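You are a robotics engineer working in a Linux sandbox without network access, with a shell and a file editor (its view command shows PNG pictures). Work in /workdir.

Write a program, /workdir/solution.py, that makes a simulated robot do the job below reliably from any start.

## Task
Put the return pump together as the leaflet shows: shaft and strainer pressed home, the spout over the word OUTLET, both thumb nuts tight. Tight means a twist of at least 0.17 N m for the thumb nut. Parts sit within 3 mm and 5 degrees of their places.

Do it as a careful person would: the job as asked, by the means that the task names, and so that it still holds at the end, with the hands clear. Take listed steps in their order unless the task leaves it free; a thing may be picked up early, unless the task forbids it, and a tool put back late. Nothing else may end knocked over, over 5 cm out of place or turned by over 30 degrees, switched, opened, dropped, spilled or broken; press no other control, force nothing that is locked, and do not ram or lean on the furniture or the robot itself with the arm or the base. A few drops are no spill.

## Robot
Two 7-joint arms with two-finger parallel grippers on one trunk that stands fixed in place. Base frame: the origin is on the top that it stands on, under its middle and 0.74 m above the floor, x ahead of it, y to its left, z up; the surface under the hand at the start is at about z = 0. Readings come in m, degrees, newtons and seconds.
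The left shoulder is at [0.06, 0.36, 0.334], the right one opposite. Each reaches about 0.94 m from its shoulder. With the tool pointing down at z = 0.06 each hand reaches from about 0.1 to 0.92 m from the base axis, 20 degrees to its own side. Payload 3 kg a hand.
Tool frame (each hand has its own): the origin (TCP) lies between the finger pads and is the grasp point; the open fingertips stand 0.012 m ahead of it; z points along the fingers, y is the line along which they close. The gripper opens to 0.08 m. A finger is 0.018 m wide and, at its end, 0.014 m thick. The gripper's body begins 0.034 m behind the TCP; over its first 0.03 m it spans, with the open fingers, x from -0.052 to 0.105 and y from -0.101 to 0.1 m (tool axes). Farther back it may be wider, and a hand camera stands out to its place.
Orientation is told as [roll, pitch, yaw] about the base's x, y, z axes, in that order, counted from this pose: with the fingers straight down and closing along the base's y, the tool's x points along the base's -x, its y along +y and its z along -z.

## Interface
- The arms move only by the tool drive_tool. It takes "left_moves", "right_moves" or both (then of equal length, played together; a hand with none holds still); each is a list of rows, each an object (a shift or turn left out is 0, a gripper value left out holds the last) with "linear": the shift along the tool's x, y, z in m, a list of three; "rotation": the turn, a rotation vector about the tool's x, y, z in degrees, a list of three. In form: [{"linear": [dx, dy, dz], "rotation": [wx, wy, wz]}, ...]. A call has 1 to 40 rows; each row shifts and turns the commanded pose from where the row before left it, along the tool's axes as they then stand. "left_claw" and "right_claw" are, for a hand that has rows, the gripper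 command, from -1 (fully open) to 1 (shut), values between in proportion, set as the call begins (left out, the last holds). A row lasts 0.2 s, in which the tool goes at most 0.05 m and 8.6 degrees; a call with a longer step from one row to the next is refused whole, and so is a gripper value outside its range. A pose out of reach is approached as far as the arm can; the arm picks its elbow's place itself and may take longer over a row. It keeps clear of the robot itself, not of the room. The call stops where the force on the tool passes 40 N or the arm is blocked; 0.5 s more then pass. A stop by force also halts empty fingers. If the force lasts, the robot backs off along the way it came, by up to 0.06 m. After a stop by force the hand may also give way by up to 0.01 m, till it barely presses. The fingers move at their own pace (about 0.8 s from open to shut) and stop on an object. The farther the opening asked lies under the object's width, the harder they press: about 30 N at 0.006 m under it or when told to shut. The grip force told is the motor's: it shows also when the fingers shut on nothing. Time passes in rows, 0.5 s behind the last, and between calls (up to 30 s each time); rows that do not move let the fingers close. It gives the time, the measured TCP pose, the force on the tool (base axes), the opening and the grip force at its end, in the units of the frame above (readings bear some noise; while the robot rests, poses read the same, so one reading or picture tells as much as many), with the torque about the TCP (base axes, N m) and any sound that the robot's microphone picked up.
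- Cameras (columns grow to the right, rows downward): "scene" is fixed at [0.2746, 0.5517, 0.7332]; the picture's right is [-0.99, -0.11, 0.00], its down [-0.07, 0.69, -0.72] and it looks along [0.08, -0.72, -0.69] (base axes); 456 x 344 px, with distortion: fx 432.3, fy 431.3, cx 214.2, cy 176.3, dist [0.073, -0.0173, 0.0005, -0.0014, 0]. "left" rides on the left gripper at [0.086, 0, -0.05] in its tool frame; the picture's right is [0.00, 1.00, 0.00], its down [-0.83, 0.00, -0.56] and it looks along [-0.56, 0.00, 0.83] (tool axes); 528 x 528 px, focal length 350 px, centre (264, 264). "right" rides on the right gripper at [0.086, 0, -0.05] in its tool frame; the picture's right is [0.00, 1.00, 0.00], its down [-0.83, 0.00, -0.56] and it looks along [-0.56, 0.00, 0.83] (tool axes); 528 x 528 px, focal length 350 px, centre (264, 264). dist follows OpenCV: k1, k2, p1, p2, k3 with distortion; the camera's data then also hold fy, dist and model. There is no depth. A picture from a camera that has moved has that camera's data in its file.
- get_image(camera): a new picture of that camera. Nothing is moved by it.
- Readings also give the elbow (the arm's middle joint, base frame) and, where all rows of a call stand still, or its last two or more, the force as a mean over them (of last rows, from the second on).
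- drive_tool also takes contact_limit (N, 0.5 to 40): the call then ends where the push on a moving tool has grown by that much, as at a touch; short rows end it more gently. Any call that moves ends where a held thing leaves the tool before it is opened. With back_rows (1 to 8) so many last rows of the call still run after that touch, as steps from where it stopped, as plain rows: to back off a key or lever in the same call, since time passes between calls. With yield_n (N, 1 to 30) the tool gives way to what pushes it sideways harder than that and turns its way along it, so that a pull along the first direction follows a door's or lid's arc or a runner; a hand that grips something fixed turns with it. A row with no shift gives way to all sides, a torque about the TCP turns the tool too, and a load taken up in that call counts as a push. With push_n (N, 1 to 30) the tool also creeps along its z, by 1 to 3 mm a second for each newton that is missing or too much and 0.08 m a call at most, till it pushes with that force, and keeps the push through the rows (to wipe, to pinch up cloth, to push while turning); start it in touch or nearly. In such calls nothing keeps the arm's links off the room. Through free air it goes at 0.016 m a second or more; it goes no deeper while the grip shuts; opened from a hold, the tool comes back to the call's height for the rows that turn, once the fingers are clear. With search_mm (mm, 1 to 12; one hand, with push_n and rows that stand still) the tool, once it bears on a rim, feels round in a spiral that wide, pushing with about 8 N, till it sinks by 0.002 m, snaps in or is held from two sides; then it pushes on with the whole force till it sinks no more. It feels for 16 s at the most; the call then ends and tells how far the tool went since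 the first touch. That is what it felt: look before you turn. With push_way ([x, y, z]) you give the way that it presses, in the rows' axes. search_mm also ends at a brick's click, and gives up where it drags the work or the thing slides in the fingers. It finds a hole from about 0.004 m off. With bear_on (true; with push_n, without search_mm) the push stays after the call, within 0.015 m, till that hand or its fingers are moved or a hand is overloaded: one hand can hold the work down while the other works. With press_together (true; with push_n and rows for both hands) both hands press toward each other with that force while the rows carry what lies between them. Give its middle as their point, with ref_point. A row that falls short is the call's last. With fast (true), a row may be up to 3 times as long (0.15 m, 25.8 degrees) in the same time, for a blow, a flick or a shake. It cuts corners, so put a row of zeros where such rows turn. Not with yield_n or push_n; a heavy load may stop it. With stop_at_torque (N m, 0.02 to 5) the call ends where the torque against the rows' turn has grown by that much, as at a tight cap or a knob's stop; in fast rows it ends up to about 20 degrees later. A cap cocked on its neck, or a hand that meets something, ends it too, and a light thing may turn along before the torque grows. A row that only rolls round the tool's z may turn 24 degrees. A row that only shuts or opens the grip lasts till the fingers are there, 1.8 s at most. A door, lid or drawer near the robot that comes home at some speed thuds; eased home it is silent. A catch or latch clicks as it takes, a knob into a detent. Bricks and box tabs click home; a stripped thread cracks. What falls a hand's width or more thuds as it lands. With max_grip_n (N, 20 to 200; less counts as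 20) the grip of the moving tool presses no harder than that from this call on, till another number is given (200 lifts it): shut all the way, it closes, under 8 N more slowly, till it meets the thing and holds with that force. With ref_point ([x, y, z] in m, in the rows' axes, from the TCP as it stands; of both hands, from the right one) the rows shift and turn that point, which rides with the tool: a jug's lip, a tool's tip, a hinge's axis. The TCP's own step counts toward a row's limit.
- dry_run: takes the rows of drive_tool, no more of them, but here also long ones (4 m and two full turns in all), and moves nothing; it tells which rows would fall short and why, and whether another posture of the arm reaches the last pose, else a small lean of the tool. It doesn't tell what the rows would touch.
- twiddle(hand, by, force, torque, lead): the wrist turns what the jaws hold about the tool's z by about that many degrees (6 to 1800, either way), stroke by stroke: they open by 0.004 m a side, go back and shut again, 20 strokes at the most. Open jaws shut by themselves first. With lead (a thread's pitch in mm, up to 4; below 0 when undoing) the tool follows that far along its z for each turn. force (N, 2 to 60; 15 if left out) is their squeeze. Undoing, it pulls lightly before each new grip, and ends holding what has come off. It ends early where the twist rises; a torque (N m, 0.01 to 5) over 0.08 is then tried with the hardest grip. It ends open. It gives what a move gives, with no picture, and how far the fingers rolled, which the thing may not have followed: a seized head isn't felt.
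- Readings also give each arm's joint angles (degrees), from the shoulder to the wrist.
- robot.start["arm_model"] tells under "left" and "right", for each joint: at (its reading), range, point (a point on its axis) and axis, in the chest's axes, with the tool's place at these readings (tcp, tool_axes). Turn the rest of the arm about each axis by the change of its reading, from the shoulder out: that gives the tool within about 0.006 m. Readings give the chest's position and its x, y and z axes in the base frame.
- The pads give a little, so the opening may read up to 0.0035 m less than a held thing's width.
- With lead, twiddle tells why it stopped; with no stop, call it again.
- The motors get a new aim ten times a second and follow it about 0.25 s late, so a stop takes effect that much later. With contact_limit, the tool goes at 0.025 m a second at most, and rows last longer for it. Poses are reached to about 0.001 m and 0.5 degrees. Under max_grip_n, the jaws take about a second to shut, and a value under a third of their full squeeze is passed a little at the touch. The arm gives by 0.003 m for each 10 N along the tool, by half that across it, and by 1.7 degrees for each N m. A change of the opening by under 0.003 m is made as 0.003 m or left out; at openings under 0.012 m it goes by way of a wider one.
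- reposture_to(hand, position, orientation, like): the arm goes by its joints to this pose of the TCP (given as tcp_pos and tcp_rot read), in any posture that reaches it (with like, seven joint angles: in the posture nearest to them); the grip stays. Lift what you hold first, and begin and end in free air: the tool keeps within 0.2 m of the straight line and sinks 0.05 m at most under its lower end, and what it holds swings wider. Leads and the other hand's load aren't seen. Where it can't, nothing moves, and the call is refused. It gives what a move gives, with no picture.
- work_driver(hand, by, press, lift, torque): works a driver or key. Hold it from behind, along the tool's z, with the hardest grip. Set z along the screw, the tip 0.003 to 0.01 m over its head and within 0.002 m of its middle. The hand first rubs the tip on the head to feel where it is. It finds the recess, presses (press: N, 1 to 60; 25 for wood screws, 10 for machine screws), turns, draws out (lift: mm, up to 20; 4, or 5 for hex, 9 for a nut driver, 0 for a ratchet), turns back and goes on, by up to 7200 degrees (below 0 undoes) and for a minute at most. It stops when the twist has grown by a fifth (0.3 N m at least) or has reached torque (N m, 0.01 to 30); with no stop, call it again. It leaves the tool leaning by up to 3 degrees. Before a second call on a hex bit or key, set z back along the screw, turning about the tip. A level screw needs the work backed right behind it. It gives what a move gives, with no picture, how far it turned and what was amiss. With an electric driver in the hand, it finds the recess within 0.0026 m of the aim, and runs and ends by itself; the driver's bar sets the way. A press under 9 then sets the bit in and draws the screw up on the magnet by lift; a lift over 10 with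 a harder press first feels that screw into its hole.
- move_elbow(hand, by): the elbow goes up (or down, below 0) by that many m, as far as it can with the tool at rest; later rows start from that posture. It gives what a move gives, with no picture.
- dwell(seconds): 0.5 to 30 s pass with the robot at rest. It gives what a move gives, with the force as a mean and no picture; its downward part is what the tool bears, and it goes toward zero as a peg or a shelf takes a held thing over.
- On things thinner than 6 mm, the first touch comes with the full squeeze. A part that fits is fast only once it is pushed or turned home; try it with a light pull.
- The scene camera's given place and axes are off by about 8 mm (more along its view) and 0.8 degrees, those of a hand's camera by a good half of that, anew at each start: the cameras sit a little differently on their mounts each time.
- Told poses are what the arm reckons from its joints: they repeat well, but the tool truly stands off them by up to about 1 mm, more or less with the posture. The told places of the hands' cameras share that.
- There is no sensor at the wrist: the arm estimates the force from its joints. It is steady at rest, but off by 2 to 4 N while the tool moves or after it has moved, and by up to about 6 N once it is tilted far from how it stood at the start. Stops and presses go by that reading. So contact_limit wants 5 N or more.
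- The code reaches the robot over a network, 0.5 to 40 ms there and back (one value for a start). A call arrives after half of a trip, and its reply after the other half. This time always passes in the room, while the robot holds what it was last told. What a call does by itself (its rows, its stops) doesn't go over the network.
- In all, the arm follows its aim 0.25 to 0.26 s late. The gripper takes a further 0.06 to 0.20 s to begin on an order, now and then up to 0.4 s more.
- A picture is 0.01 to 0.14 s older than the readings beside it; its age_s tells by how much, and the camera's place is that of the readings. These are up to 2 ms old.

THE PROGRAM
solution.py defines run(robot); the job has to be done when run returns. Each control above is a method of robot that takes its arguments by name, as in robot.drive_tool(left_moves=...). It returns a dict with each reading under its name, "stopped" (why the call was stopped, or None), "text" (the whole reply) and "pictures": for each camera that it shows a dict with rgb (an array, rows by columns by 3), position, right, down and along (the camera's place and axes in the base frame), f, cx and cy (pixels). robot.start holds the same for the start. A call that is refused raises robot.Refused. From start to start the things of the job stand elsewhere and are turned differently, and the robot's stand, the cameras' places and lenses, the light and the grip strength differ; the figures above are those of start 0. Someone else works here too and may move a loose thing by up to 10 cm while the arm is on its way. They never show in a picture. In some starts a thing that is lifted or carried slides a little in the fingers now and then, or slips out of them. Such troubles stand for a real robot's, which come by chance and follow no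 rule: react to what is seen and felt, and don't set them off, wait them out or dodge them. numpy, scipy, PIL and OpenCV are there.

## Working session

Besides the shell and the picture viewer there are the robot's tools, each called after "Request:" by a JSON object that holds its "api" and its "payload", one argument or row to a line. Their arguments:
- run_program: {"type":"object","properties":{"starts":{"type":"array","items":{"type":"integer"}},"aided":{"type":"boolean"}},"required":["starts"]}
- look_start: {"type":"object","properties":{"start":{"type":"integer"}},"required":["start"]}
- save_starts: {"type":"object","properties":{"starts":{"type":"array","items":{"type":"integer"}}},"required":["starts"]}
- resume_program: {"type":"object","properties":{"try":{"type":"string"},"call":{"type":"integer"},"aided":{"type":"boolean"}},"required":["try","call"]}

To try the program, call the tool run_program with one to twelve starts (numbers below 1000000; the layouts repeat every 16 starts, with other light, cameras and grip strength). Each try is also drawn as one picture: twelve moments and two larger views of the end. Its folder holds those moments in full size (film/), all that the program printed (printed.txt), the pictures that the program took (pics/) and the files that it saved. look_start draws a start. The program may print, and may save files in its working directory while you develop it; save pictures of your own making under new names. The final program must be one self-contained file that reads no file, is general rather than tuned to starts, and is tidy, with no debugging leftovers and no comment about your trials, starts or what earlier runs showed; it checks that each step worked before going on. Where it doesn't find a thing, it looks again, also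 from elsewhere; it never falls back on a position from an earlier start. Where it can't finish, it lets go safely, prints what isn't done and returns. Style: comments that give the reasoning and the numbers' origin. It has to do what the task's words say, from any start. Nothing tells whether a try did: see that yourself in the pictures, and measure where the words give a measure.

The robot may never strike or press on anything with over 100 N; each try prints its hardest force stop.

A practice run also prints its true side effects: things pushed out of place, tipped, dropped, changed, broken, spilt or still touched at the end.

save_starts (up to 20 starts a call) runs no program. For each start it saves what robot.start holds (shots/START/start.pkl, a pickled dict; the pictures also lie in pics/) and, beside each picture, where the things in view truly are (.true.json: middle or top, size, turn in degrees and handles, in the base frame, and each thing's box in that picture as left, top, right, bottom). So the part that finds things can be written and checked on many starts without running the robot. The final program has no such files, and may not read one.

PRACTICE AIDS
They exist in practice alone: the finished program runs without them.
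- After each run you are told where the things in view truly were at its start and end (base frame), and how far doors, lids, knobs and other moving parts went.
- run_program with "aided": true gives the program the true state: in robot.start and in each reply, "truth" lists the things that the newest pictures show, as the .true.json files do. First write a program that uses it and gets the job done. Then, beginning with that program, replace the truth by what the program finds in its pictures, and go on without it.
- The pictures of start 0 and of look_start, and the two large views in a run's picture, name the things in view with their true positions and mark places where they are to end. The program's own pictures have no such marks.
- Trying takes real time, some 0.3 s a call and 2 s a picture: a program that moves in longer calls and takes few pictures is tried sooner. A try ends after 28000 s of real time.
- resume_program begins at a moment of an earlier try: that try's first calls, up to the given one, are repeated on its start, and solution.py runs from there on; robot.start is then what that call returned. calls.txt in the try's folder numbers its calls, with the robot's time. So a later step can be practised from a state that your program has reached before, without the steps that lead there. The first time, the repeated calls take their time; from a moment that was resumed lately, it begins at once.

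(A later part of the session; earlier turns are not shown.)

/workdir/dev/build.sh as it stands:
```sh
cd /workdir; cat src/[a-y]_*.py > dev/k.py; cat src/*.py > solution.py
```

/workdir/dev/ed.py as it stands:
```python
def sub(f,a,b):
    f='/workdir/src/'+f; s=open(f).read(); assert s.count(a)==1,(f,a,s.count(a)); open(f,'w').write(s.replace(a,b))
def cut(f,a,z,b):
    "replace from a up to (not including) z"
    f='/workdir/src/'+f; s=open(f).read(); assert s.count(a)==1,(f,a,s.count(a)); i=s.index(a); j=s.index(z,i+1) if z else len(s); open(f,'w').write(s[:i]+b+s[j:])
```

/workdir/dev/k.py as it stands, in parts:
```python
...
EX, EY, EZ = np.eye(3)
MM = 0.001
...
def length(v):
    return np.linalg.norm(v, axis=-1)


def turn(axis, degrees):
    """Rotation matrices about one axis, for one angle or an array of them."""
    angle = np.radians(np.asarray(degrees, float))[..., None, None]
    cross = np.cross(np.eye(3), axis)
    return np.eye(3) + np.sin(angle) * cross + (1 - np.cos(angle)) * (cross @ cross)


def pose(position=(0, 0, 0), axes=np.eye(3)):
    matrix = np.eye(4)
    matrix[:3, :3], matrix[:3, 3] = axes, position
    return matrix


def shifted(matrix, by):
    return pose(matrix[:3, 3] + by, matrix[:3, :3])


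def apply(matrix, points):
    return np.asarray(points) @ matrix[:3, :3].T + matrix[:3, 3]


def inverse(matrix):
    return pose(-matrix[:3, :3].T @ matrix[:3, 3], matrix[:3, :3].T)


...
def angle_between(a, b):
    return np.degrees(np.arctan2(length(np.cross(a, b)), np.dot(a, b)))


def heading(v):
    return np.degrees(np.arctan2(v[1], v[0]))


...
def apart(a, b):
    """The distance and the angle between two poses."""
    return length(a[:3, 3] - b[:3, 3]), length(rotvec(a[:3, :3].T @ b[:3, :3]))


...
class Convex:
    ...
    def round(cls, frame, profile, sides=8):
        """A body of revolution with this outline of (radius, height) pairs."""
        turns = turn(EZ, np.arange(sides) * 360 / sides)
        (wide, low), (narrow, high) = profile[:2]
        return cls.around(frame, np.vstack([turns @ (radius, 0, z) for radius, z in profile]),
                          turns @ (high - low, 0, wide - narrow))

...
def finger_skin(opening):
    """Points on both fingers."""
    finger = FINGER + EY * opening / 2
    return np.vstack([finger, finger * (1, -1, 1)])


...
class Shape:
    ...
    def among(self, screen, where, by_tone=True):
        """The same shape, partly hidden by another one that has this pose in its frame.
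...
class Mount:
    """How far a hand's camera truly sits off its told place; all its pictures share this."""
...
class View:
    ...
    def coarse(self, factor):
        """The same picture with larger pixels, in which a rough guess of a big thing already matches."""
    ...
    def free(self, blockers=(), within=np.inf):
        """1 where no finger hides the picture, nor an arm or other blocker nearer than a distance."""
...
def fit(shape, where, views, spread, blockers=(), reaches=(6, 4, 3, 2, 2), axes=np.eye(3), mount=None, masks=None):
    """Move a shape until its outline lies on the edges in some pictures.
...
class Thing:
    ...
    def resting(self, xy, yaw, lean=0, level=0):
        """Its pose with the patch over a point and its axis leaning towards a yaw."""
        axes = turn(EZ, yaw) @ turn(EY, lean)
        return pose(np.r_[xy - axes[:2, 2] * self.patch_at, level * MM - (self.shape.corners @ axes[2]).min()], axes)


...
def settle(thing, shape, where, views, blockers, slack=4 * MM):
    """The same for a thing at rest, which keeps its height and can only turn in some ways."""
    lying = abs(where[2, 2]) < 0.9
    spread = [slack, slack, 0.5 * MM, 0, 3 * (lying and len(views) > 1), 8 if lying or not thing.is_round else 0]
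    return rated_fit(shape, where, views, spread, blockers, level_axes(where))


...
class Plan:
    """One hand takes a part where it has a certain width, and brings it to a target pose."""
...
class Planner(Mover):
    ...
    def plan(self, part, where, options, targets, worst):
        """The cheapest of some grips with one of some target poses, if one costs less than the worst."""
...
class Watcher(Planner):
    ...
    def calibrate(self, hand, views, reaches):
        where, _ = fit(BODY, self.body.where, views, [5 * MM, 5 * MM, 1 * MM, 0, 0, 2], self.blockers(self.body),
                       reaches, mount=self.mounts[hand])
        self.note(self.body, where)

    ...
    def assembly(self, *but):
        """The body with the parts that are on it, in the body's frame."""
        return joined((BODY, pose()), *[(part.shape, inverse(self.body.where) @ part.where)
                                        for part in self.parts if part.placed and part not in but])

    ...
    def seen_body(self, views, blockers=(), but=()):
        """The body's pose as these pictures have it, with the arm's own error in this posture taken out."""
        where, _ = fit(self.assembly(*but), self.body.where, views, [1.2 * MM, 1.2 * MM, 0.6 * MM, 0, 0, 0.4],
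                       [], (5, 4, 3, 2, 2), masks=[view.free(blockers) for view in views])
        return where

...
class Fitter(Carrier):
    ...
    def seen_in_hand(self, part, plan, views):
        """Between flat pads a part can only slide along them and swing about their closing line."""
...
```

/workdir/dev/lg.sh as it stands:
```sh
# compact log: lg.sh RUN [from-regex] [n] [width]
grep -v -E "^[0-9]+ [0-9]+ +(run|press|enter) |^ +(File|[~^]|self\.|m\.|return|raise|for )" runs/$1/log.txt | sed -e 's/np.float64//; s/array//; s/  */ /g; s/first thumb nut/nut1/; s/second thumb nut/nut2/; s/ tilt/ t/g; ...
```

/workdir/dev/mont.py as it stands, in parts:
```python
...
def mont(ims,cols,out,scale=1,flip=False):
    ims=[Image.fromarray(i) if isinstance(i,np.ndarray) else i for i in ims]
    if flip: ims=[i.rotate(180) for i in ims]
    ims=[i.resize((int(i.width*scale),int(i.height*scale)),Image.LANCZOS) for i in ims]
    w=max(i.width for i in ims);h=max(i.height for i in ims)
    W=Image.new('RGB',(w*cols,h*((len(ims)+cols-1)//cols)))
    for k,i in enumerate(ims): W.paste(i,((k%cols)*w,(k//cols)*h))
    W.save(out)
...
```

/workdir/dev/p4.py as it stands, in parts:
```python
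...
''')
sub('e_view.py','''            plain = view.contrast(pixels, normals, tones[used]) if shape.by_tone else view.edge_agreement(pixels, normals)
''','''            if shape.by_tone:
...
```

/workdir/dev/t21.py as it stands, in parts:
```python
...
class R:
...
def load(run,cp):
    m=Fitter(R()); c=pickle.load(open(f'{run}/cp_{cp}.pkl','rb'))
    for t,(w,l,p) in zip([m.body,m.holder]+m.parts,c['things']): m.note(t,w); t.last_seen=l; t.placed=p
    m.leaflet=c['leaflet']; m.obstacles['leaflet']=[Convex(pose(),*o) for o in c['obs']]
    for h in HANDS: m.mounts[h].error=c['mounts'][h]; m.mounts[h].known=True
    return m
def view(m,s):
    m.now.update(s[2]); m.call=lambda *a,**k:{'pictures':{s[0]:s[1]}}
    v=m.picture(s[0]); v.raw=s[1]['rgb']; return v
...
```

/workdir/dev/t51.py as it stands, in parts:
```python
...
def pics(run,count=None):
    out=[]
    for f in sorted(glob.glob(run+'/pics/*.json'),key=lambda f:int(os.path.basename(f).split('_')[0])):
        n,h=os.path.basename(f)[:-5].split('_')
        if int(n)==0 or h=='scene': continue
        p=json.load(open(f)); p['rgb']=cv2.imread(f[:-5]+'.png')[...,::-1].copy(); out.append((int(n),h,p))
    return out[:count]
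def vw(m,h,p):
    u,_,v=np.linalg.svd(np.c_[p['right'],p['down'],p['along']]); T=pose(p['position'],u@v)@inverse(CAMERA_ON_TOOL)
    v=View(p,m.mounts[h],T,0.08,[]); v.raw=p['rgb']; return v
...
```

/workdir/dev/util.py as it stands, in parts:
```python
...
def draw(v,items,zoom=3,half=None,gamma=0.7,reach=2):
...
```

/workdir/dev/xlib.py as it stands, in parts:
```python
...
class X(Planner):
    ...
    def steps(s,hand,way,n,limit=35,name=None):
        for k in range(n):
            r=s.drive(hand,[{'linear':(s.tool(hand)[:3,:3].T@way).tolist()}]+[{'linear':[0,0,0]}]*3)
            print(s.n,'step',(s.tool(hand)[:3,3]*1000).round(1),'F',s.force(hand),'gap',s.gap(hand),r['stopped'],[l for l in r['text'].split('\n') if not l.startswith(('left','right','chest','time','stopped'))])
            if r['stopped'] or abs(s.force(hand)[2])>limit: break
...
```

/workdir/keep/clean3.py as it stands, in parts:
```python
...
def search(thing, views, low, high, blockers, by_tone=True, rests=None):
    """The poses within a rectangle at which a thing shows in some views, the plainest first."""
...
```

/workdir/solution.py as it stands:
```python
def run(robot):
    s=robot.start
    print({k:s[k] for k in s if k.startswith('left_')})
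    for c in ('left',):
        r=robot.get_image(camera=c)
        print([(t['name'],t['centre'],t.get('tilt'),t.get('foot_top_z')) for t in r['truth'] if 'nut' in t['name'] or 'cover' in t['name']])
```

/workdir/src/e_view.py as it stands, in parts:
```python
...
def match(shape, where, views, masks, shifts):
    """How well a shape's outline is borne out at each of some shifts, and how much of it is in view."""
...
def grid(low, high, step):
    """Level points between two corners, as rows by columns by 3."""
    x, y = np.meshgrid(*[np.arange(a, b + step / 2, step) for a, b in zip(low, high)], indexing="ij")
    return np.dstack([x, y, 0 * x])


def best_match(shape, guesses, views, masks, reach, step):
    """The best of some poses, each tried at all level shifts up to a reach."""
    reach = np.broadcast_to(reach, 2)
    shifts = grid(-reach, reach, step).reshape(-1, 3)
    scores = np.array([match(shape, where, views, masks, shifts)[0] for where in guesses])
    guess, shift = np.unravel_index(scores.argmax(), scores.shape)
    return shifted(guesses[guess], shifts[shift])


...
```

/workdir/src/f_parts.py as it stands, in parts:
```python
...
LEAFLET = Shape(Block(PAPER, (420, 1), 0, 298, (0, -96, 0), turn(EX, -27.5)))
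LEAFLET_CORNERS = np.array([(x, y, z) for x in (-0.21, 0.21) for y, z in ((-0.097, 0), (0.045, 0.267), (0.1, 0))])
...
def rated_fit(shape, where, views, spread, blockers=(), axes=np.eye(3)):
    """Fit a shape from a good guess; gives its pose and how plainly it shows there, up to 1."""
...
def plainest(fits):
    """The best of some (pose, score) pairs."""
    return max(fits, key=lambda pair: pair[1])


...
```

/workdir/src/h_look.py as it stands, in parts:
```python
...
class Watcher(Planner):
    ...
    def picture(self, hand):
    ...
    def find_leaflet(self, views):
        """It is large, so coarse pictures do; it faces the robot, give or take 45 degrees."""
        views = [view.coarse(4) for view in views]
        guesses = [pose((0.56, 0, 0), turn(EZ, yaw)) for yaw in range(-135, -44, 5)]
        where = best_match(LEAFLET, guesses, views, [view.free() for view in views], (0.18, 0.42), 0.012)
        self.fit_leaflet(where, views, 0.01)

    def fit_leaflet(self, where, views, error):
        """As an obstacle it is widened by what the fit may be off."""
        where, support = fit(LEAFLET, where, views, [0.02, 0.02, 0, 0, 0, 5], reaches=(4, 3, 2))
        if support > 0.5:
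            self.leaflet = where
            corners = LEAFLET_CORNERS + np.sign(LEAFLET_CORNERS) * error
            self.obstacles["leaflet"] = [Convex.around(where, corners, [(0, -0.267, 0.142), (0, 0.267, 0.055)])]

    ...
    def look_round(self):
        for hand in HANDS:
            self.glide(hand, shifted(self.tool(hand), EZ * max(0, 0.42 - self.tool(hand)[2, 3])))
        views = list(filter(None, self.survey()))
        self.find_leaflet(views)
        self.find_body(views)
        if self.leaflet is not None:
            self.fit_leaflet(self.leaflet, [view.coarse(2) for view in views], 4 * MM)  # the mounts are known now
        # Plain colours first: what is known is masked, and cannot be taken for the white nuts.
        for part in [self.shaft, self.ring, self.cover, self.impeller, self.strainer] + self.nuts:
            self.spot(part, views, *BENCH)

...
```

```bash
cd /workdir; cp keep/clean3.py solution.py; python - <<'E'
import glob,re
for r in sorted(glob.glob('runs/05[3-9]_start*/log.txt')):
    L=open(r).read().split('\n'); part=None; out=[]; ent=[]; lastF=None; plan=''
    for l in L:
        m=re.search(r'PLAN (\w+ \w+)',l)
        if m: part=m.group(1); plan=re.sub(r"np.float64|[(),']",'',l.split(']')[1])[:45]; ent=[]
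        if part and 'thumb' in part:
            m=re.search(r'ENTER (\w+) aside .* F \[(.*?)\] level ([\d.]+)',l)
            if m: ent.append(m.group(3)); F=m.group(2)
            m=re.search(r' press \w+ \[.*?\] F \[(.*?)\]',l)
            if m: lastF=m.group(1)
            m=re.search(r'PRESS (\w+) level ([\d.]+)',l)
            if m: print(r[5:16],part[:1],plan,'| levels',*ent,'F',F.split()[-1],'->',m.group(1),m.group(2),'F',lastF); lastF=None
E
```

```text
053_start19 f  3.6 left tilt 60 camera down w 25   array[29 | levels 103.0 103.6 103.5 103.6 102.7 98.7 F 1.9 -> True 98.6 F 2.02, 1.47, 7.31
053_start19 s  2.1 left tilt 60 camera down w 25   array[29 | levels 102.7 98.9 F -0.3 -> True 98.8 F -4.71, -0.55, 9.98
053_start19 s  2.1 left tilt 60 camera down w 25   array[29 | levels 102.7 98.9 122.8 F 0.4 -> True 115.4 F -4.99, -0.39, 17.39
053_start20 f  2.0 right tilt 60 camera down w 25   array[2 | levels 102.8 99.0 F 1.7 -> True 98.9 F 2.72, -4.26, 6.65
053_start21 f  2.5 right tilt 60 camera down w 25   array[2 | levels 102.7 100.9 F -0.3 -> True 99.1 F -3.45, 0.01, 8.74
053_start21 s  2.4 right tilt 60 camera down w 25   array[2 | levels 102.8 98.9 F 3.2 -> True 98.8 F -2.95, -4.26, 4.24
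053_start21 s  2.4 right tilt 60 camera down w 25   array[2 | levels 102.8 98.9 122.7 F -0.4 -> True 115.5 F -3.26, -0.79, 18.29
053_start23 f  2.4 right tilt 45 camera down w 25   array[2 | levels 102.6 98.8 F -0.5 -> True 98.8 F 1.16, -4.06, 8.38
053_start23 s  2.0 right tilt 60 camera down w 25   array[2 | levels 102.3 98.9 F 1.7 -> True 98.9 F -3.19, 4.0, 5.7
053_start23 s  2.0 right tilt 60 camera down w 25   array[2 | levels 102.3 98.9 122.8 F -1.5 -> True 115.1 F -3.24, -0.98, 19.11
055_start26 f  3.7 right tilt 45 camera down w 25   array[2 | levels 102.8 98.7 F 1.5 -> True 98.7 F -1.03, -1.85, 5.9
055_start26 s  1.6 left tilt 45 camera down w 25   array[29 | levels 102.8 98.8 F -0.3 -> True 98.8 F -1.19, 2.29, 6.33
055_start26 s  1.6 left tilt 45 camera down w 25   array[29 | levels 102.8 98.8 122.8 F 0.3 -> True 115.9 F -3.81, 1.37, 16.48
055_start27 f  3.0 right tilt 45 camera down w 25   array[2 | levels 102.9 98.8 F 1.8 -> True 98.7 F -0.61, -4.18, 8.27
055_start27 s  2.5 left tilt 45 camera down w 25   array[ 2 | levels 103.1 98.6 F -1.2 -> True 98.5 F -2.52, 2.89, 10.7
055_start27 s  2.5 left tilt 45 camera down w 25   array[ 2 | levels 103.1 98.6 126.8 127.5 123.0 F 0.7 -> True 115.5 F 0.97, -1.12, 14.16
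055_start28 f  2.1 right tilt 60 camera down w 25   array[2 | levels 102.2 99.9 F -0.4 -> True 98.6 F 0.72, -2.42, 8.36
055_start28 s  2.3 left tilt 60 camera down w 25   array[28 | levels 102.9 101.2 101.9 99.2 F -2.2 -> True 99.2 F 0.19, 1.19, 6.66
055_start28 s  2.3 left tilt 60 camera down w 25   array[28 | levels 102.9 101.2 101.9 99.2 123.1 F -0.9 -> True 116.0 F -1.86, -1.06, 16.12
055_start30 f  2.3 left tilt 45 camera down w 25   array[29 | levels 100.9 99.0 F 0.3 -> True 99.0 F -2.79, -0.55, 7.24
055_start30 s  2.3 left tilt 60 camera down w 25   array[29 | levels 101.6 101.1 102.1 98.7 F 1.7 -> True 98.7 F -0.59, 2.06, 8.67
055_start30 s  2.3 left tilt 60 camera down w 25   array[29 | levels 101.6 101.1 102.1 98.7 123.1 F 1.7 -> True 115.6 F -2.15, -3.78, 16.47
055_start31 f  2.9 left tilt 60 camera down w 25   array[28 | levels 103.1 98.9 F -0.2 -> True 98.9 F -0.66, -2.05, 6.32
055_start31 s  2.1 left tilt 60 camera down w 25   array[28 | levels 103.0 99.0 F -1.2 -> True 99.0 F -1.19, 2.99, 4.03
055_start31 s  2.1 left tilt 60 camera down w 25   array[28 | levels 103.0 99.0 123.2 F 0.7 -> True 115.9 F -2.64, 0.05, 14.76
055_start32 f  2.6 right tilt 45 camera down w 25   array[2 | levels 103.1 98.9 F -0.9 -> True 98.9 F 1.24, -0.81, 8.59
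055_start32 s  2.6 left tilt 45 camera down w 25   array[ 2 | levels 102.9 98.6 F -0.8 -> True 98.6 F -0.07, 1.39, 7.06
055_start32 s  2.6 left tilt 45 camera down w 25   array[ 2 | levels 102.9 98.6 122.9 F 0. -> True 115.7 F 0.7, -3.51, 17.51
055_start33 f  4.8 right tilt 60 camera down w 25   array[2 | levels 102.7 99.0 F 6.9 -> True 99.0 F None
055_start33 s  2.3 left tilt 60 camera down w 25   array[29 | levels 103.1 101.2 101.7 99.2 F 1.4 -> True 99.1 F 1.18, 2.38, 3.53
055_start33 s  2.3 left tilt 60 camera down w 25   array[29 | levels 103.1 101.2 101.7 99.2 123.6 F 0.1 -> True 115.7 F -5.97, 2.61, 18.83
055_start34 f  2.8 right tilt 30 camera down w 25   array[2 | levels 102.8 98.7 F 4.5 -> True 98.7 F 1.04, -3.43, 6.69
055_start34 s  2.0 left tilt 60 camera down w 25   array[28 | levels 103.1 99.0 F -0.3 -> True 98.9 F -1.32, 2.41, 6.61
055_start34 s  2.0 left tilt 60 camera down w 25   array[28 | levels 103.1 99.0 122.7 F -1.4 -> True 115.5 F -0.71, -0.82, 21.11
055_start36 f  2.0 right tilt 60 camera down w 25   array[2 | levels 102.6 100.0 F 0.1 -> True 99.0 F -3.05, -0.5, 6.43
055_start36 s  3.2 right tilt 60 camera down w 25   array[  | levels 102.4 99.1 F 1.6 -> True 99.1 F -0.82, -0.8, 4.82
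055_start36 s  3.2 right tilt 60 camera down w 25   array[  | levels 102.4 99.1 123.5 F -1.1 -> True 115.6 F -1.98, -0.75, 14.28
055_start37 f  2.1 right tilt 60 camera up w 25   array[290 | levels 104.8 98.9 F 1.5 -> True 98.9 F -0.72, 1.35, 5.7
055_start37 s  2.4 right tilt 60 camera down w 25   array[2 | levels 102.7 99.0 F -0.6 -> True 99.1 F -4.69, 1.83, 10.05
055_start37 s  2.4 right tilt 60 camera down w 25   array[2 | levels 102.7 99.0 123.2 F 0. -> True 115.5 F -4.09, 3.48, 18.43
059_start38 f  4.4 left tilt 60 camera down w 25   array[23 | levels 102.5 103.0 102.8 102.9 102.6 102.8 102.7 102.8 102.8 102.7 102.9 101.0 F 5.5 -> True 101.0 F None
059_start38 s  2.0 left tilt 60 camera down w 25   array[24 | levels 102.8 98.7 F -2.1 -> True 98.7 F 2.92, -4.07, 7.26
059_start38 s  2.0 left tilt 60 camera down w 25   array[24 | levels 102.8 98.7 122.0 F -0.5 -> True 115.9 F -7.53, -4.33, 14.24
059_start39 f  2.4 right tilt 45 camera down w 25   array[2 | levels 102.8 98.6 F -0. -> True 98.6 F -2.13, 1.47, 6.37
059_start39 s  2.6 left tilt 60 camera down w 25   array[29 | levels 100.5 103.5 103.5 100.5 F -0.7 -> True 100.0 F -1.55, 3.96, 9.32
059_start39 s  2.6 left tilt 60 camera down w 25   array[29 | levels 100.5 103.5 103.5 100.5 124.4 F 0.8 -> True 115.7 F -1.7, 2.56, 16.84
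059_start40 f  2.7 left tilt 60 camera down w 25   array[28 | levels 102.5 99.2 F -2.8 -> True 99.1 F -1.71, -1.41, 4.94
059_start40 s  2.3 left tilt 60 camera down w 25   array[28 | levels 102.9 98.7 F 0.1 -> True 98.7 F 1.84, 0.89, 5.03
059_start40 s  2.3 left tilt 60 camera down w 25   array[28 | levels 102.9 98.7 123.1 F 0.9 -> True 115.8 F -4.73, -2.91, 17.13
059_start41 f  5.0 left tilt 60 camera down w 25   array[ 2 | levels 102.9 99.1 F -0.2 -> True 99.1 F -2.79, 0.95, 3.31
059_start41 s  3.0 right tilt 60 camera down w 25   array[  | levels 102.9 99.3 F -0.9 -> True 98.8 F -4.64, 2.08, 13.59
059_start41 s  3.0 right tilt 60 camera down w 25   array[  | levels 102.9 99.3 125.0 F 4.2 -> True 115.9 F -4.69, -0.04, 19.62
059_start42 f  2.0 right tilt 60 camera down w 25   array[2 | levels 102.7 98.7 F 1.9 -> True 98.7 F 0.09, 0.34, 8.13
059_start42 s  2.5 left tilt 60 camera down w 25   array[28 | levels 103.1 98.7 F 4.7 -> True 98.7 F 0.29, -1.4, 6.44
059_start42 s  2.5 left tilt 60 camera down w 25   array[28 | levels 103.1 98.7 122.6 F 0.8 -> True 116.0 F -2.83, -0.25, 15.56
059_start43 f  1.5 left tilt 45 camera down w 25   array[28 | levels 102.9 98.7 F 0.6 -> True 98.7 F -2.89, -0.35, 8.43
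059_start43 s  2.9 left tilt 45 camera down w 25   array[ 2 | levels 102.6 98.7 F -0.8 -> True 98.7 F -0.99, 3.12, 6.13
059_start43 s  2.9 left tilt 45 camera down w 25   array[ 2 | levels 102.6 98.7 123.4 F 0.5 -> True 115.6 F -1.78, -2.4, 12.83
059_start44 f  2.1 right tilt 60 camera down w 25   array[2 | levels 102.3 98.5 F -3.6 -> True 98.5 F -0.5, 3.04, 6.98
059_start44 s  2.3 left tilt 60 camera down w 25   array[28 | levels 103.1 98.7 F 0.9 -> True 98.7 F -3.23, 3.99, 7.58
059_start44 s  2.3 left tilt 60 camera down w 25   array[28 | levels 103.1 98.7 123.2 F -0.2 -> True 115.7 F -1.36, 2.1, 23.84
059_start45 f  3.3 left tilt 60 camera down w 25   array[29 | levels 102.7 99.1 F -0.4 -> True 99.1 F 1.17, -0.85, 2.34
059_start45 s  2.3 left tilt 60 camera down w 25   array[29 | levels 102.8 99.0 F 2.4 -> True 99.0 F -7.06, 2.75, 7.93
059_start45 s  2.3 left tilt 60 camera down w 25   array[29 | levels 102.8 99.0 127.8 128.7 123.1 F 0.9 -> True 115.7 F -0.71, -6.56, 21.56
059_start46 f  2.7 left tilt 60 camera down w 25   array[29 | levels 102.3 99.2 F -1.8 -> True 99.2 F 1.07, 0.29, 5.36
059_start46 s  1.9 left tilt 60 camera up w 25   array[291. | levels 103.6 100.7 F 5.7 -> True 100.7 F None
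059_start46 s  1.9 left tilt 60 camera up w 25   array[291. | levels 103.6 100.7 123.1 F 0.6 -> True 115.6 F -2.34, -2.31, 14.56
059_start47 f  2.9 left tilt 60 camera down w 25   array[29 | levels 102.4 101.0 F 1.2 -> True 99.1 F -1.68, -0.4, 4.04
059_start47 s  1.6 left tilt 45 camera down w 25   array[28 | levels 102.5 99.0 F 1.8 -> True 99.0 F -1.4, 2.15, 4.38
059_start47 s  1.6 left tilt 45 camera down w 25   array[28 | levels 102.5 99.0 123.5 F 0.9 -> True 116.1 F -3.91, -0.63, 23.08
059_start51 f  3.3 left tilt 60 camera down w 25   array[29 | levels 102.7 99.0 F 1.5 -> True 98.9 F -4.88, -0.45, 10.03
059_start51 s  2.0 right tilt 60 camera down w 25   array[2 | levels 102.7 100.1 F 2.2 -> True 98.7 F 0.52, -2.07, 6.1
059_start51 s  2.0 right tilt 60 camera down w 25   array[2 | levels 102.7 100.1 122.9 F -0.3 -> True 115.5 F -2.51, -6.73, 15.94
059_start52 f  1.7 right tilt 45 camera down w 25   array[2 | levels 102.5 99.8 F 1. -> True 98.9 F 1.59, -0.2, 6.87
059_start52 s  3.4 right tilt 60 camera down w 25   array[  | levels 103.2 98.8 F 1.5 -> True 98.8 F 1.7, 2.1, 3.63
059_start52 s  3.4 right tilt 60 camera down w 25   array[  | levels 103.2 98.8 124.7 F -1. -> True 116.0 F -3.67, 5.44, 16.41
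```

```bash
cd /workdir; sh dev/lg.sh 059_start38 "CHECKPOINT 3" 60 200 | grep -v "refit\|shut"
```

```text
299 468 CHECKPOINT 3 cpu 84
299 468 PLAN nut1 [338.7 104.6 12.7] ((1.1), 'right', 'tilt', 90, 'camera down', 'w', 25, '', 'relay', ([337. , 47. , 12.4]))
311 486 TAKE gap 0.0237
322 502 ! right [316.5 26. 13.2] F ('inst', [-1.2, -2.7, 0.5]) T 0.2 gap 0.0237 stopped in row 28 (right hand): the force on the tool changed by as much as was asked; the 
327 506 PLAN nut1 [326.4 32.2 12.4] ((4.4), 'left', 'tilt', 60, 'camera down', 'w', 25, '', '', ([239.8, 276.2, 99.5]))
329 511 LEG right 2 from [ 17. 4. 1. 140. -1. 36. -126.] to [-22. -2. 3. 135. -1. 47. -84.] got [ -2. -2. -17. 135. -2. 48. -83.] other [-139. -15. -5. 125. -1. 70. 1.]
347 541 TAKE gap 0.0235
350 545 LEG left 2 from [ 44. 10. 16. 144. -47. 46. -36.] to [ 5. -3. 36. 148. -18. 64. -86.] got [ 17. -3. 24. 148. -19. 64. -85.] other [-92. -15. -3. 125. -1. 70. 1.]
358 554 inhand 1 0.77 est [240.3 277.7 133.8] t 0.3 | err [-0.3 -1.7 1.2] t 0 z [0.116, 0.153] moved(tool) [ 0.2 -0.9 -0.5] [ 0.1 0.2 -0.1] pump [-0.8 -1.2 -1. ] shot 44
362 561 ! enter left [243. 272.4 132. ] F ('inst', [2.1, -0.7, -0.4]) T -0.05 gap 0.0235 stopped in row 6 (left hand): the force on the tool changed by as much as was asked; the c 
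365 564 ENTER False aside [ 1.7 -3. ] F [-2. -0.9 11.6] level 102.5 off [ 1.8 -3.1]
370 570 ! enter left [242.2 275. 132.1] F ('inst', [1.3, -0.1, 2.0]) T -0.07 gap 0.0235 stopped in row 5 (left hand): the force on the tool changed by as much as was asked; the c 
372 572 ENTER False aside [0. 0.] F [-1.1 -0.2 8.9] level 103.0 off [ 0.8 -0.5]
377 578 ! enter left [240.7 275.6 131.9] F ('inst', [1.2, -0.1, 0.6]) T -0.14 gap 0.0235 stopped in row 5 (left hand): the force on the tool changed by as much as was asked; the c 
379 580 ENTER False aside [-0.7 0. ] F [-3.3 -1. 7.2] level 102.8 off [-0.6 0.1]
384 586 ! enter left [240.5 273.3 132. ] F ('inst', [2.7, -0.4, 0.5]) T -0.21 gap 0.0235 stopped in row 5 (left hand): the force on the tool changed by as much as was asked; the c 
386 588 ENTER False aside [-1. -1.2] F [-0.5 0.3 7.3] level 102.9 off [-1. -1.7]
388 589 inhand 1 0.8 est [238.6 273.8 131.9] t 0.8 | err [-0.6 -1.8 1.1] t 1 z [0.115, 0.152] moved(tool) [ 0.8 -0.2 -0.6] [-0. 0.6 0.1] pump [-1.1 -0.7 -1.3] shot 45
396 605 inhand 2 0.79 est [238.5 273.8 131.9] t 0.6 | err [-0.5 -1.8 1.1] t 1 z [0.115, 0.152] moved(tool) [ 0.6 -0.1 -0.5] [-0. 0.4 0.1] pump [-1.1 -0.7 -1.3] shot 46
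400 612 ! enter left [242.5 272.7 132. ] F ('inst', [3.9, -0.4, 0.6]) T -0.21 gap 0.0235 stopped in row 6 (left hand): the force on the tool changed by as much as was asked; the c 
403 616 ENTER False aside [ 1.8 -3. ] F [-0.1 -0.7 11.3] level 102.6 off [ 2.1 -3. ]
408 621 ! enter left [240.6 275.9 132. ] F ('inst', [1.8, -0.6, 1.0]) T -0.17 gap 0.0235 stopped in row 5 (left hand): the force on the tool changed by as much as was asked; the c 
411 625 ENTER False aside [0. 0.] F [-1.6 0.5 12.5] level 102.8 off [0.1 0.3]
416 631 ! enter left [240.3 275.2 131.9] F ('inst', [1.3, -1.0, 1.1]) T -0.16 gap 0.0235 stopped in row 5 (left hand): the force on the tool changed by as much as was asked; the c 
418 633 ENTER False aside [-0.5 -1. ] F [-0.6 -2.7 7.9] level 102.7 off [-0.4 -0.5]
423 638 ! enter left [242.1 274.9 132. ] F ('inst', [1.4, 0.5, 2.6]) T -0.09 gap 0.0235 stopped in row 6 (left hand): the force on the tool changed by as much as was asked; the c 
425 641 ENTER False aside [ 1. -0.7] F [ 0.5 -0.7 8.6] level 102.8 off [ 1.5 -0.8]
430 646 ! enter left [239.2 274.8 132. ] F ('inst', [1.8, -0.9, -1.2]) T -0.13 gap 0.0235 stopped in row 5 (left hand): the force on the tool changed by as much as was asked; the c 
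433 650 ENTER False aside [-1.7 -1. ] F [-1.1 0.5 11. ] level 102.8 off [-1.5 -1.1]
438 656 ! enter left [239. 276. 131.9] F ('inst', [1.3, -1.9, 0.3]) T -0.34 gap 0.0235 stopped in row 6 (left hand): the force on the tool changed by as much as was asked; the c 
440 658 ENTER False aside [-1.5 0.5] F [-0.5 -1.9 8.8] level 102.7 off [-1.6 0.3]
445 664 ! enter left [240.2 273.7 132.1] F ('inst', [2.8, 0.2, 0.6]) T -0.26 gap 0.0235 stopped in row 5 (left hand): the force on the tool changed by as much as was asked; the c 
447 666 ENTER False aside [-0.2 -2. ] F [ 0.9 -1. 7.9] level 102.9 off [-0.4 -1.9]
452 672 ! enter left [241.9 276.3 131.1] F ('inst', [1.5, 1.4, -0.7]) T -0.07 gap 0.0235 stopped in row 6 (left hand): the force on the tool changed by as much as was asked; the c 
455 676 ENTER True aside [1.5 0.8] F [0.4 1.3 5.5] level 101.0 off [1.7 1.6]
455 676 PRESS True level 101.0
460 680 onpump nut1 1 0.78 [ 0.1 -0.1 -0.1] est [239.8 276.2 117.5] t 0.7 | err [ 0.2 -0.2 -0.5] t 0 z [0.099, 0.135] shot 47
460 680 CHECKPOINT 4 cpu 92
556 846 onpump nut1 1 0.83 [ 0.2 -0.2 -0.1] est [239.5 275.9 112. ] t 0.2 | err [0.5 0.1 0. ] t 0 z [0.093, 0.13] shot 49
556 846 RUNDOWN nut1 [(0.109, 0, -90.0), (0.013, 90, 126.0), (0.112, 0, 173.0)]
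556 846 CHECKPOINT 4d cpu 93
556 846 PLAN nut2 [368. 276.4 12.8] ((2.3), 'right', 'tilt', 75, 'camera down', 'w', 25, '', 'relay', ([303. , 47. , 12.4]))
570 868 TAKE gap 0.0239
577 881 ! right [323.8 25.4 14.7] F ('inst', [-1.1, -2.8, 0.0]) T 0.11 gap 0.0239 stopped in row 28 (right hand): the force on the tool changed by as much as was asked; the 
582 885 PLAN nut2 [314.1 30.4 12.4] ((2.0), 'left', 'tilt', 60, 'camera down', 'w', 25, '', '', ([240. , 184.2, 99.5]))
588 902 LEG left 2 from [-57. -5. 18. 140. 0. 66. -6.] to [-11. 0. 27. 148. 1. 64. -9.] got [-26. 0. 42. 148. 1. 64. -8.] other [-92. -15. -3. 125. -1. 70. 1.]
```

```bash
cd /workdir/dev; ls ../runs/069_start102/pics; cat > t56.py <<'E'
from t51 import *
m=load('../runs/059_start38','3'); nut=m.nuts[0]
# this start's own camera mount, from its survey pictures
m.mounts['left']=Mount(); P=pics('../runs/061_start102'); V=[vw(m,h,p) for n,h,p in P[:18] if h=='left']
m.calibrate('left',V,(9,7,5,4,3,2)); m.calibrate('left',V,(9,7,5,4,3,2,2)); m.mounts['left'].known=True
print(m.body.where[:3,3],m.mounts['left'].error[:3,3])
def test(p,label):
    v=vw(m,'left',p); T=v.tool; v.fingers=[apply(T,x) for x in np.split(finger_skin(0.0234),2)]
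    m.now['left_tcp_pos']=T[:3,3]; m.now['left_tcp_rot']=Rotation.from_matrix(T[:3,:3]@POINTING_DOWN).as_euler('xyz',degrees=True)
    W=pose(T[:3,3]-EZ*0.030); plan=Plan(0,'left',inverse(W)@T)
    m.pump=m.seen_body([v],[apply(W,nut.shape.corners)])
    w,s=m.seen_in_hand(nut,plan,[v]); print(label,round(s,2),'shift,swing',np.round(apart(w@plan.held,T),4),'foot moved',((w-W)[:3,3]*1000).round(1),'pump',((m.pump-m.body.where)[:3,3]*1000).round(1),'foot-stud',(1000*(inverse(m.pump)@w)[:3,3]).round(1))
    return draw(v,[(nut.shape.among(m.assembly(),inverse(w)@m.pump,False),w)],400)
ims=[test(P[k][2],k) for k in (40,41,46)]
ims.append(test(pics('../runs/069_start102')[-1][2],'before release'))
mont(ims,4,'../pics/m.png')
E
python t56.py
```

```text
520_left.json
520_left.png
[0.23992868 0.23026537 0.00067047] [ 0.00219824  0.00641322 -0.0045496 ]
40 0.72 shift,swing [0.0024 1.0897] foot moved [-1.9 -1.5  1.5] pump [ 0.9  0.1 -1.5] foot-stud [-45.1  -0.5 115. ]
41 0.87 shift,swing [0.0036 0.5193] foot moved [-1.9 -1.6  2.2] pump [ 0.6 -0.1 -1.4] foot-stud [-43.9  -3.  114.8]
46 0.75 shift,swing [0.0043 9.6753] foot moved [-7.4 -4.7  2.5] pump [ 0.7  0.1 -1.4] foot-stud [-41.4  -6.1 115.4]
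before release 0.61 shift,swing [0.0007 8.832 ] foot moved [-4.1 -3.   0.2] pump [-0.4 -0.2 -1.3] foot-stud [-41.4  -3.9  95.1]
```

View /workdir/pics/m.png

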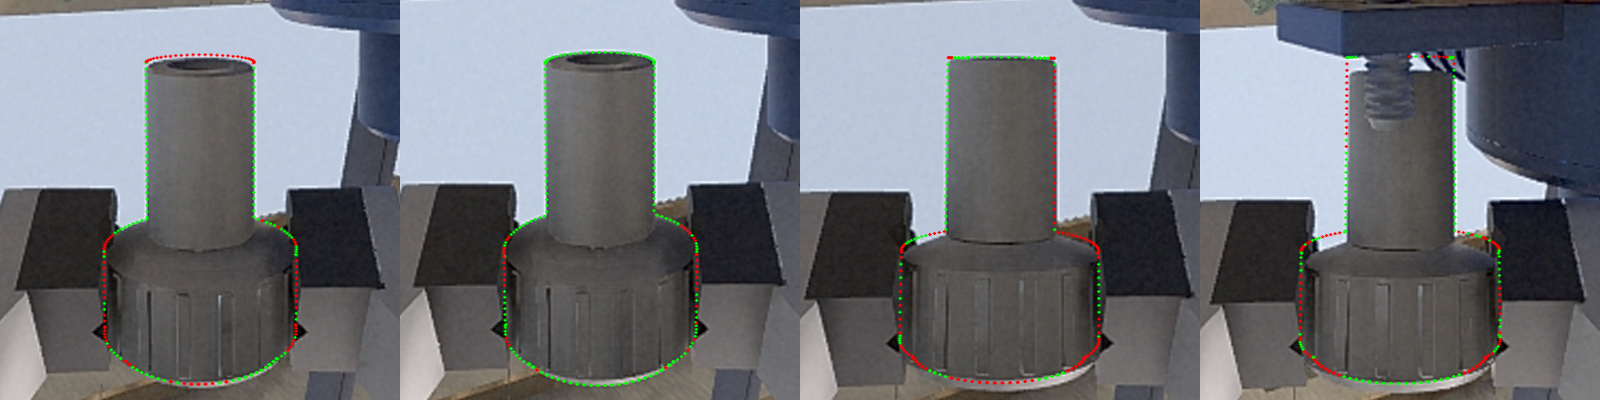

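```bash
cd /workdir/dev; cat > t57.py <<'E'
from t51 import *
def both(m,nut,where,views):
    out=[]
    for lean in (90,77):
        xy=apply(where,EZ*nut.patch_at)[:2]
        g=nut.resting(xy,heading(where[:3,2]),lean)
        out.append(settle(nut,nut.shape,g,views,[]))
    return out
if sys.argv[1]=='102':
    m=load('../runs/059_start38','3'); nut=m.nuts[0]
    m.mounts['left']=Mount(); P=pics('../runs/061_start102'); V=[vw(m,h,p) for n,h,p in P[:18] if h=='left']
    m.calibrate('left',V,(9,7,5,4,3,2)); m.calibrate('left',V,(9,7,5,4,3,2,2)); m.mounts['left'].known=True
    for k in (38,39,43,44,45):
        v=vw(m,'left',P[k][2]); f=search(nut,[v],(0.28,-0.03),(0.39,0.08),[])
        print(k,[round(s,2) for w,s in both(m,nut,f[0][0],[v])])
else:
  for run in sys.argv[1:]:
    S=pickle.load(open(run+'/shots.pkl','rb')); E=pickle.load(open(run+'/events.pkl','rb')); m=load(run,'3'); o=[]; last=None
    for e in E:
        if e[2]!='refit' or 'nut' not in e[3] or abs(e[5][2,2])>0.5: continue
        s=S[e[1]-1]; nut=m.nuts[0]; c=apply(e[5],nut.shape.middle); v=view(m,s)
        if length(v.eye[:3,3]-c)>0.2: continue
        T=[t for t in s[2]['truth'] if 'nut' in t['name'] and length(t['centre']-c)<0.01]
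        if T:
            a,b=both(m,nut,e[5],[v]); o.append(f"t{T[0]['tilt']}/e{angle_between(e[5][:3,2],EZ):.0f}:{a[1]-b[1]:+.2f}")
    print(run[-7:],*o,flush=True)
E
python t57.py 102; python t57.py ../runs/055_start2[6-8] ../runs/055_start3[0-467] > /tmp/a.txt & python t57.py ../runs/059_start* > /tmp/b.txt; wait; cat /tmp/a.txt /tmp/b.txt
```

```text
38 [np.float64(0.95), np.float64(0.79)]
39 [np.float64(0.92), np.float64(0.8)]
43 [np.float64(0.66), np.float64(0.94)]
44 [np.float64(0.63), np.float64(0.93)]
45 [np.float64(0.62), np.float64(0.89)]
start26 t90/e92:+0.26 t77/e91:-0.38 t77/e77:-0.35 t77/e77:-0.42 t77/e90:-0.01 t77/e77:-0.40
start27 t90/e90:+0.04 t90/e90:+0.24 t90/e90:+0.07 t90/e90:+0.30 t90/e89:+0.14 t90/e89:+0.30 t90/e90:+0.15 t90/e90:+0.24
start28 t90/e91:+0.14 t90/e91:+0.31 t90/e90:+0.26 t90/e90:+0.13 t90/e90:+0.11 t90/e90:+0.17 t90/e90:+0.15
start30 t90/e88:+0.20 t90/e88:+0.37 t77/e90:-0.74 t77/e77:-0.37 t90/e91:+0.23 t90/e90:+0.35 t90/e90:+0.04
start31 t90/e90:+0.27 t90/e90:+0.21 t90/e90:+0.30 t90/e90:+0.28 t90/e90:+0.20
start32 t90/e90:+0.29 t90/e88:+0.13 t90/e88:+0.22 t77/e90:-0.63 t77/e77:-0.31
start33 t90/e90:+0.22 t90/e90:+0.18 t90/e90:+0.36 t90/e90:+0.22 t90/e90:+0.09
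start34 t90/e90:+0.09 t78/e77:-0.36 t90/e91:+0.16
start36 t90/e90:+0.17 t90/e83:+0.45 t90/e90:+0.35 t90/e90:+0.33 t90/e90:+0.13 t90/e83:+0.35 t90/e90:+0.17 t90/e90:+0.13
start37 t90/e90:+0.25 t77/e90:-0.41 t77/e77:-0.30 t90/e90:+0.01
start38 t90/e90:+0.22 t90/e90:+0.09 t90/e90:+0.31 t90/e90:+0.19 t90/e90:+0.28 t90/e90:+0.19
start39 t90/e90:+0.25 t90/e90:+0.21 t77/e90:-0.27 t77/e77:-0.38 t90/e88:+0.43 t77/e90:-0.24 t77/e90:-0.30
start40 t90/e89:+0.17 t90/e90:+0.25 t90/e90:+0.16 t90/e90:+0.11
start41 t90/e85:+0.20 t77/e77:-0.27 t77/e77:-0.30 t90/e89:+0.00
start42 t90/e90:+0.26 t90/e89:+0.34 t90/e90:+0.25 t90/e90:+0.09 t90/e90:+0.10
start43 t90/e89:-0.04 t90/e89:+0.24 t77/e90:-0.43 t77/e77:-0.28 t90/e91:+0.18 t90/e91:+0.36 t90/e90:+0.27 t90/e90:+0.19
start44 t90/e90:+0.13 t90/e90:+0.32 t90/e90:+0.23 t90/e90:+0.02 t90/e90:+0.07 t90/e90:+0.17 t90/e90:+0.12
start45 t90/e88:+0.19 t90/e88:+0.32 t77/e90:-0.27 t77/e77:-0.38 t90/e83:+0.27 t77/e77:-0.24 t90/e90:+0.29 t90/e90:+0.24
start46 t90/e91:+0.11 t77/e77:-0.36 t90/e90:+0.46 t90/e89:+0.23 t90/e91:+0.38 t78/e77:-0.32 t78/e77:-0.32
start47 t90/e89:+0.31 t90/e90:+0.34 t90/e90:+0.32 t77/e76:-0.25
start51 t90/e78:+0.27 t77/e76:-0.21 t77/e76:-0.39 t90/e79:+0.21 t78/e78:-0.14 t78/e78:-0.43 t90/e90:+0.36 t90/e90:+0.07
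start52 t90/e81:+0.27 t90/e82:+0.42 t90/e81:+0.40 t77/e77:-0.34 t77/e77:-0.35 t90/e90:+0.21 t90/e90:+0.11
```

```bash
cd /workdir/dev; cat ed.py; python - <<'E'
from ed import *
sub('e_view.py','''def best_match(shape, guesses, views, masks, reach, step):
    """The best of some poses, each tried at all level shifts up to a reach."""
    reach = np.broadcast_to(reach, 2)
    shifts = grid(-reach, reach, step).reshape(-1, 3)
    scores = np.array([match(shape, where, views, masks, shifts)[0] for where in guesses])
    guess, shift = np.unravel_index(scores.argmax(), scores.shape)
    return shifted(guesses[guess], shifts[shift])
''','''def best_matches(shape, guesses, views, masks, reach, step, count=1):
    """The best of some poses, each tried at all level shifts up to a reach; no two within three steps."""
    reach, found = np.broadcast_to(reach, 2), []
    shifts = grid(-reach, reach, step).reshape(-1, 3)
    scores = np.array([match(shape, where, views, masks, shifts)[0] for where in guesses])
    for _ in range(count):
        guess, shift = np.unravel_index(scores.argmax(), scores.shape)
        found.append(shifted(guesses[guess], shifts[shift]))
        scores[:, length(shifts - shifts[shift]) < 3.1 * step] = -np.inf
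    return found
''')
E
grep -n "best_match" ../src/*.py
```

```text
def sub(f,a,b):
    f='/workdir/src/'+f; s=open(f).read(); assert s.count(a)==1,(f,a,s.count(a)); open(f,'w').write(s.replace(a,b))
def cut(f,a,z,b):
    "replace from a up to (not including) z"
    f='/workdir/src/'+f; s=open(f).read(); assert s.count(a)==1,(f,a,s.count(a)); i=s.index(a); j=s.index(z,i+1) if z else len(s); open(f,'w').write(s[:i]+b+s[j:])
../src/e_view.py:205:def best_matches(shape, guesses, views, masks, reach, step, count=1):
../src/f_parts.py:180:            where = best_match(shape, guesses, small, small_masks, thing.extent / (4 if by_tone else 2.5), 1.2 * pixel)
../src/h_look.py:89:        where = best_match(LEAFLET, guesses, views, [view.free() for view in views], (0.18, 0.42), 0.012)
../src/h_look.py:276:                guess = best_match(shape, guesses, small, masks, 4.5 * MM, 1.5 * MM)
```

```bash
cd /workdir/dev; python - <<'E'
from ed import *
sub('f_parts.py','''            where = best_match(shape, guesses, small, small_masks, thing.extent / (4 if by_tone else 2.5), 1.2 * pixel)
''','''            reach = thing.extent / (4 if by_tone else 2.5)
            where = best_matches(shape, guesses, small, small_masks, reach, 1.2 * pixel)[0]
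''')
sub('h_look.py','best_match(shape, guesses, small, masks, 4.5 * MM, 1.5 * MM)','best_matches(shape, guesses, small, masks, 4.5 * MM, 1.5 * MM)[0]')
cut('h_look.py','''        views = [view.coarse(4) for view in views]
        guesses = [pose((0.56''','''            corners = LEAFLET_CORNERS + np.sign''','''        small = [view.coarse(4) for view in views]
        guesses = [pose((0.56, 0, 0), turn(EZ, yaw)) for yaw in range(-135, -44, 5)]
        # Shifted along its length it still matches above and below, and at the edge of a printed picture.
        rivals = best_matches(LEAFLET, guesses, small, [view.free() for view in small], (0.18, 0.42), 0.012, count=5)
        self.fit_leaflet(rivals, views, 0.01)

    def fit_leaflet(self, guesses, views, error):
        """As an obstacle it is widened by what the fit may be off."""
        spread, fits = [0.02, 0.02, 0, 0, 0, 5], []
        small, finer = ([view.coarse(factor) for view in views] for factor in (4, 2))
        for guess in guesses:
            rough = fit(LEAFLET, guess, small, spread, reaches=(4, 3, 2))[0]
            fits.append(fit(LEAFLET, rough, finer, spread, reaches=(4, 3, 2)))
        where, support = plainest(fits)
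        if support > 0.5:
            self.leaflet = where
''')
sub('h_look.py','''self.fit_leaflet(self.leaflet, [view.coarse(2) for view in views], 4 * MM)''','''self.fit_leaflet([self.leaflet], views, 4 * MM)''')
E
cd ..; sh dev/build.sh; cd dev; cat > t54.py <<'E'
from t21 import *
for r in sys.argv[1:]:
    S=pickle.load(open(r+'/shots.pkl','rb')); m=Fitter(R())
    T=[t for s in S for t in s[2].get('truth',[]) if 'leaf' in t['name']][0]
    V=[view(m,s) for s in S[:10]]; t=time.time(); o=[]
    small=[v.coarse(4) for v in V]; fine=[v.coarse(2) for v in V]
    guesses = [pose((0.56, 0, 0), turn(EZ, yaw)) for yaw in range(-135, -44, 5)]
    for w in best_matches(LEAFLET, guesses, small, [view.free() for view in small], (0.18, 0.42), 0.012, count=4):
        sp=[0.02,0.02,0,0,0,5]
        w1,s1=fit(LEAFLET,w,small,sp,reaches=(4,3,2)); w2,s2=fit(LEAFLET,w1,fine,sp,reaches=(4,3,2)); w3,s3=rated_fit(LEAFLET,w1,fine,sp);w4,s4=rated_fit(LEAFLET,w,small,sp)
        o.append(f"{1000*length(w2[:2,3]-T['centre'][:2]):3.0f}mm {s1:.2f}/{s2:.2f}/{s3:.2f}/{s4:.2f}")
    print(r[-12:],' | '.join(o),f'{time.time()-t:.0f}s',flush=True)
E
python t54.py ../runs/068_start109 ../runs/067_start109 ../runs/055_start{29,34,35,28} > /tmp/a.txt & python t54.py ../runs/059_start{38,45,47,42,51,44} > /tmp/b.txt; wait; cat /tmp/a.txt /tmp/b.txt
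```

```text
068_start109  98mm 0.68/0.58/0.53/0.63 |   4mm 0.88/0.66/0.62/0.80 | 143mm 0.42/0.42/0.38/0.48 |  39mm 0.56/0.46/0.38/0.45 7s
067_start109   4mm 0.88/0.65/0.61/0.81 |  99mm 0.71/0.57/0.49/0.65 | 142mm 0.45/0.42/0.37/0.49 |  39mm 0.56/0.45/0.38/0.46 7s
/055_start29   6mm 0.83/0.75/0.66/0.78 |  97mm 0.63/0.42/0.38/0.60 | 145mm 0.38/0.29/0.25/0.42 |  98mm 0.37/0.27/0.26/0.38 7s
/055_start34   3mm 0.76/0.63/0.60/0.72 |  95mm 0.41/0.35/0.31/0.39 |  55mm 0.37/0.27/0.24/0.37 | 231mm 0.40/0.31/0.28/0.35 7s
/055_start35   2mm 0.71/0.71/0.66/0.71 |  98mm 0.53/0.47/0.42/0.51 |  91mm 0.39/0.36/0.31/0.36 |  37mm 0.46/0.45/0.38/0.51 7s
/055_start28   7mm 0.80/0.65/0.61/0.70 |  93mm 0.53/0.48/0.43/0.46 |  95mm 0.37/0.28/0.28/0.34 | 232mm 0.44/0.36/0.32/0.36 7s
/059_start38   3mm 0.83/0.71/0.73/0.81 |  97mm 0.65/0.49/0.50/0.63 | 119mm 0.56/0.44/0.48/0.55 |  92mm 0.40/0.32/0.32/0.37 7s
/059_start45   4mm 0.93/0.78/0.75/0.86 |  99mm 0.73/0.62/0.58/0.68 | 145mm 0.49/0.45/0.42/0.50 |  92mm 0.74/0.63/0.59/0.69 7s
/059_start47   6mm 0.78/0.55/0.59/0.77 | 101mm 0.58/0.36/0.37/0.57 | 235mm 0.47/0.33/0.32/0.48 | 123mm 0.54/0.30/0.34/0.46 7s
/059_start42   3mm 0.76/0.60/0.57/0.74 | 104mm 0.49/0.39/0.35/0.43 |  39mm 0.39/0.26/0.21/0.38 |   3mm 0.77/0.60/0.57/0.74 7s
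/059_start51   2mm 0.86/0.75/0.74/0.80 |  99mm 0.60/0.46/0.43/0.55 |  88mm 0.43/0.28/0.27/0.37 |  42mm 0.52/0.39/0.32/0.39 7s
/059_start44   3mm 0.83/0.71/0.69/0.75 |  96mm 0.56/0.44/0.44/0.50 | 231mm 0.44/0.34/0.33/0.41 |  51mm 0.53/0.34/0.28/0.41 7s
```

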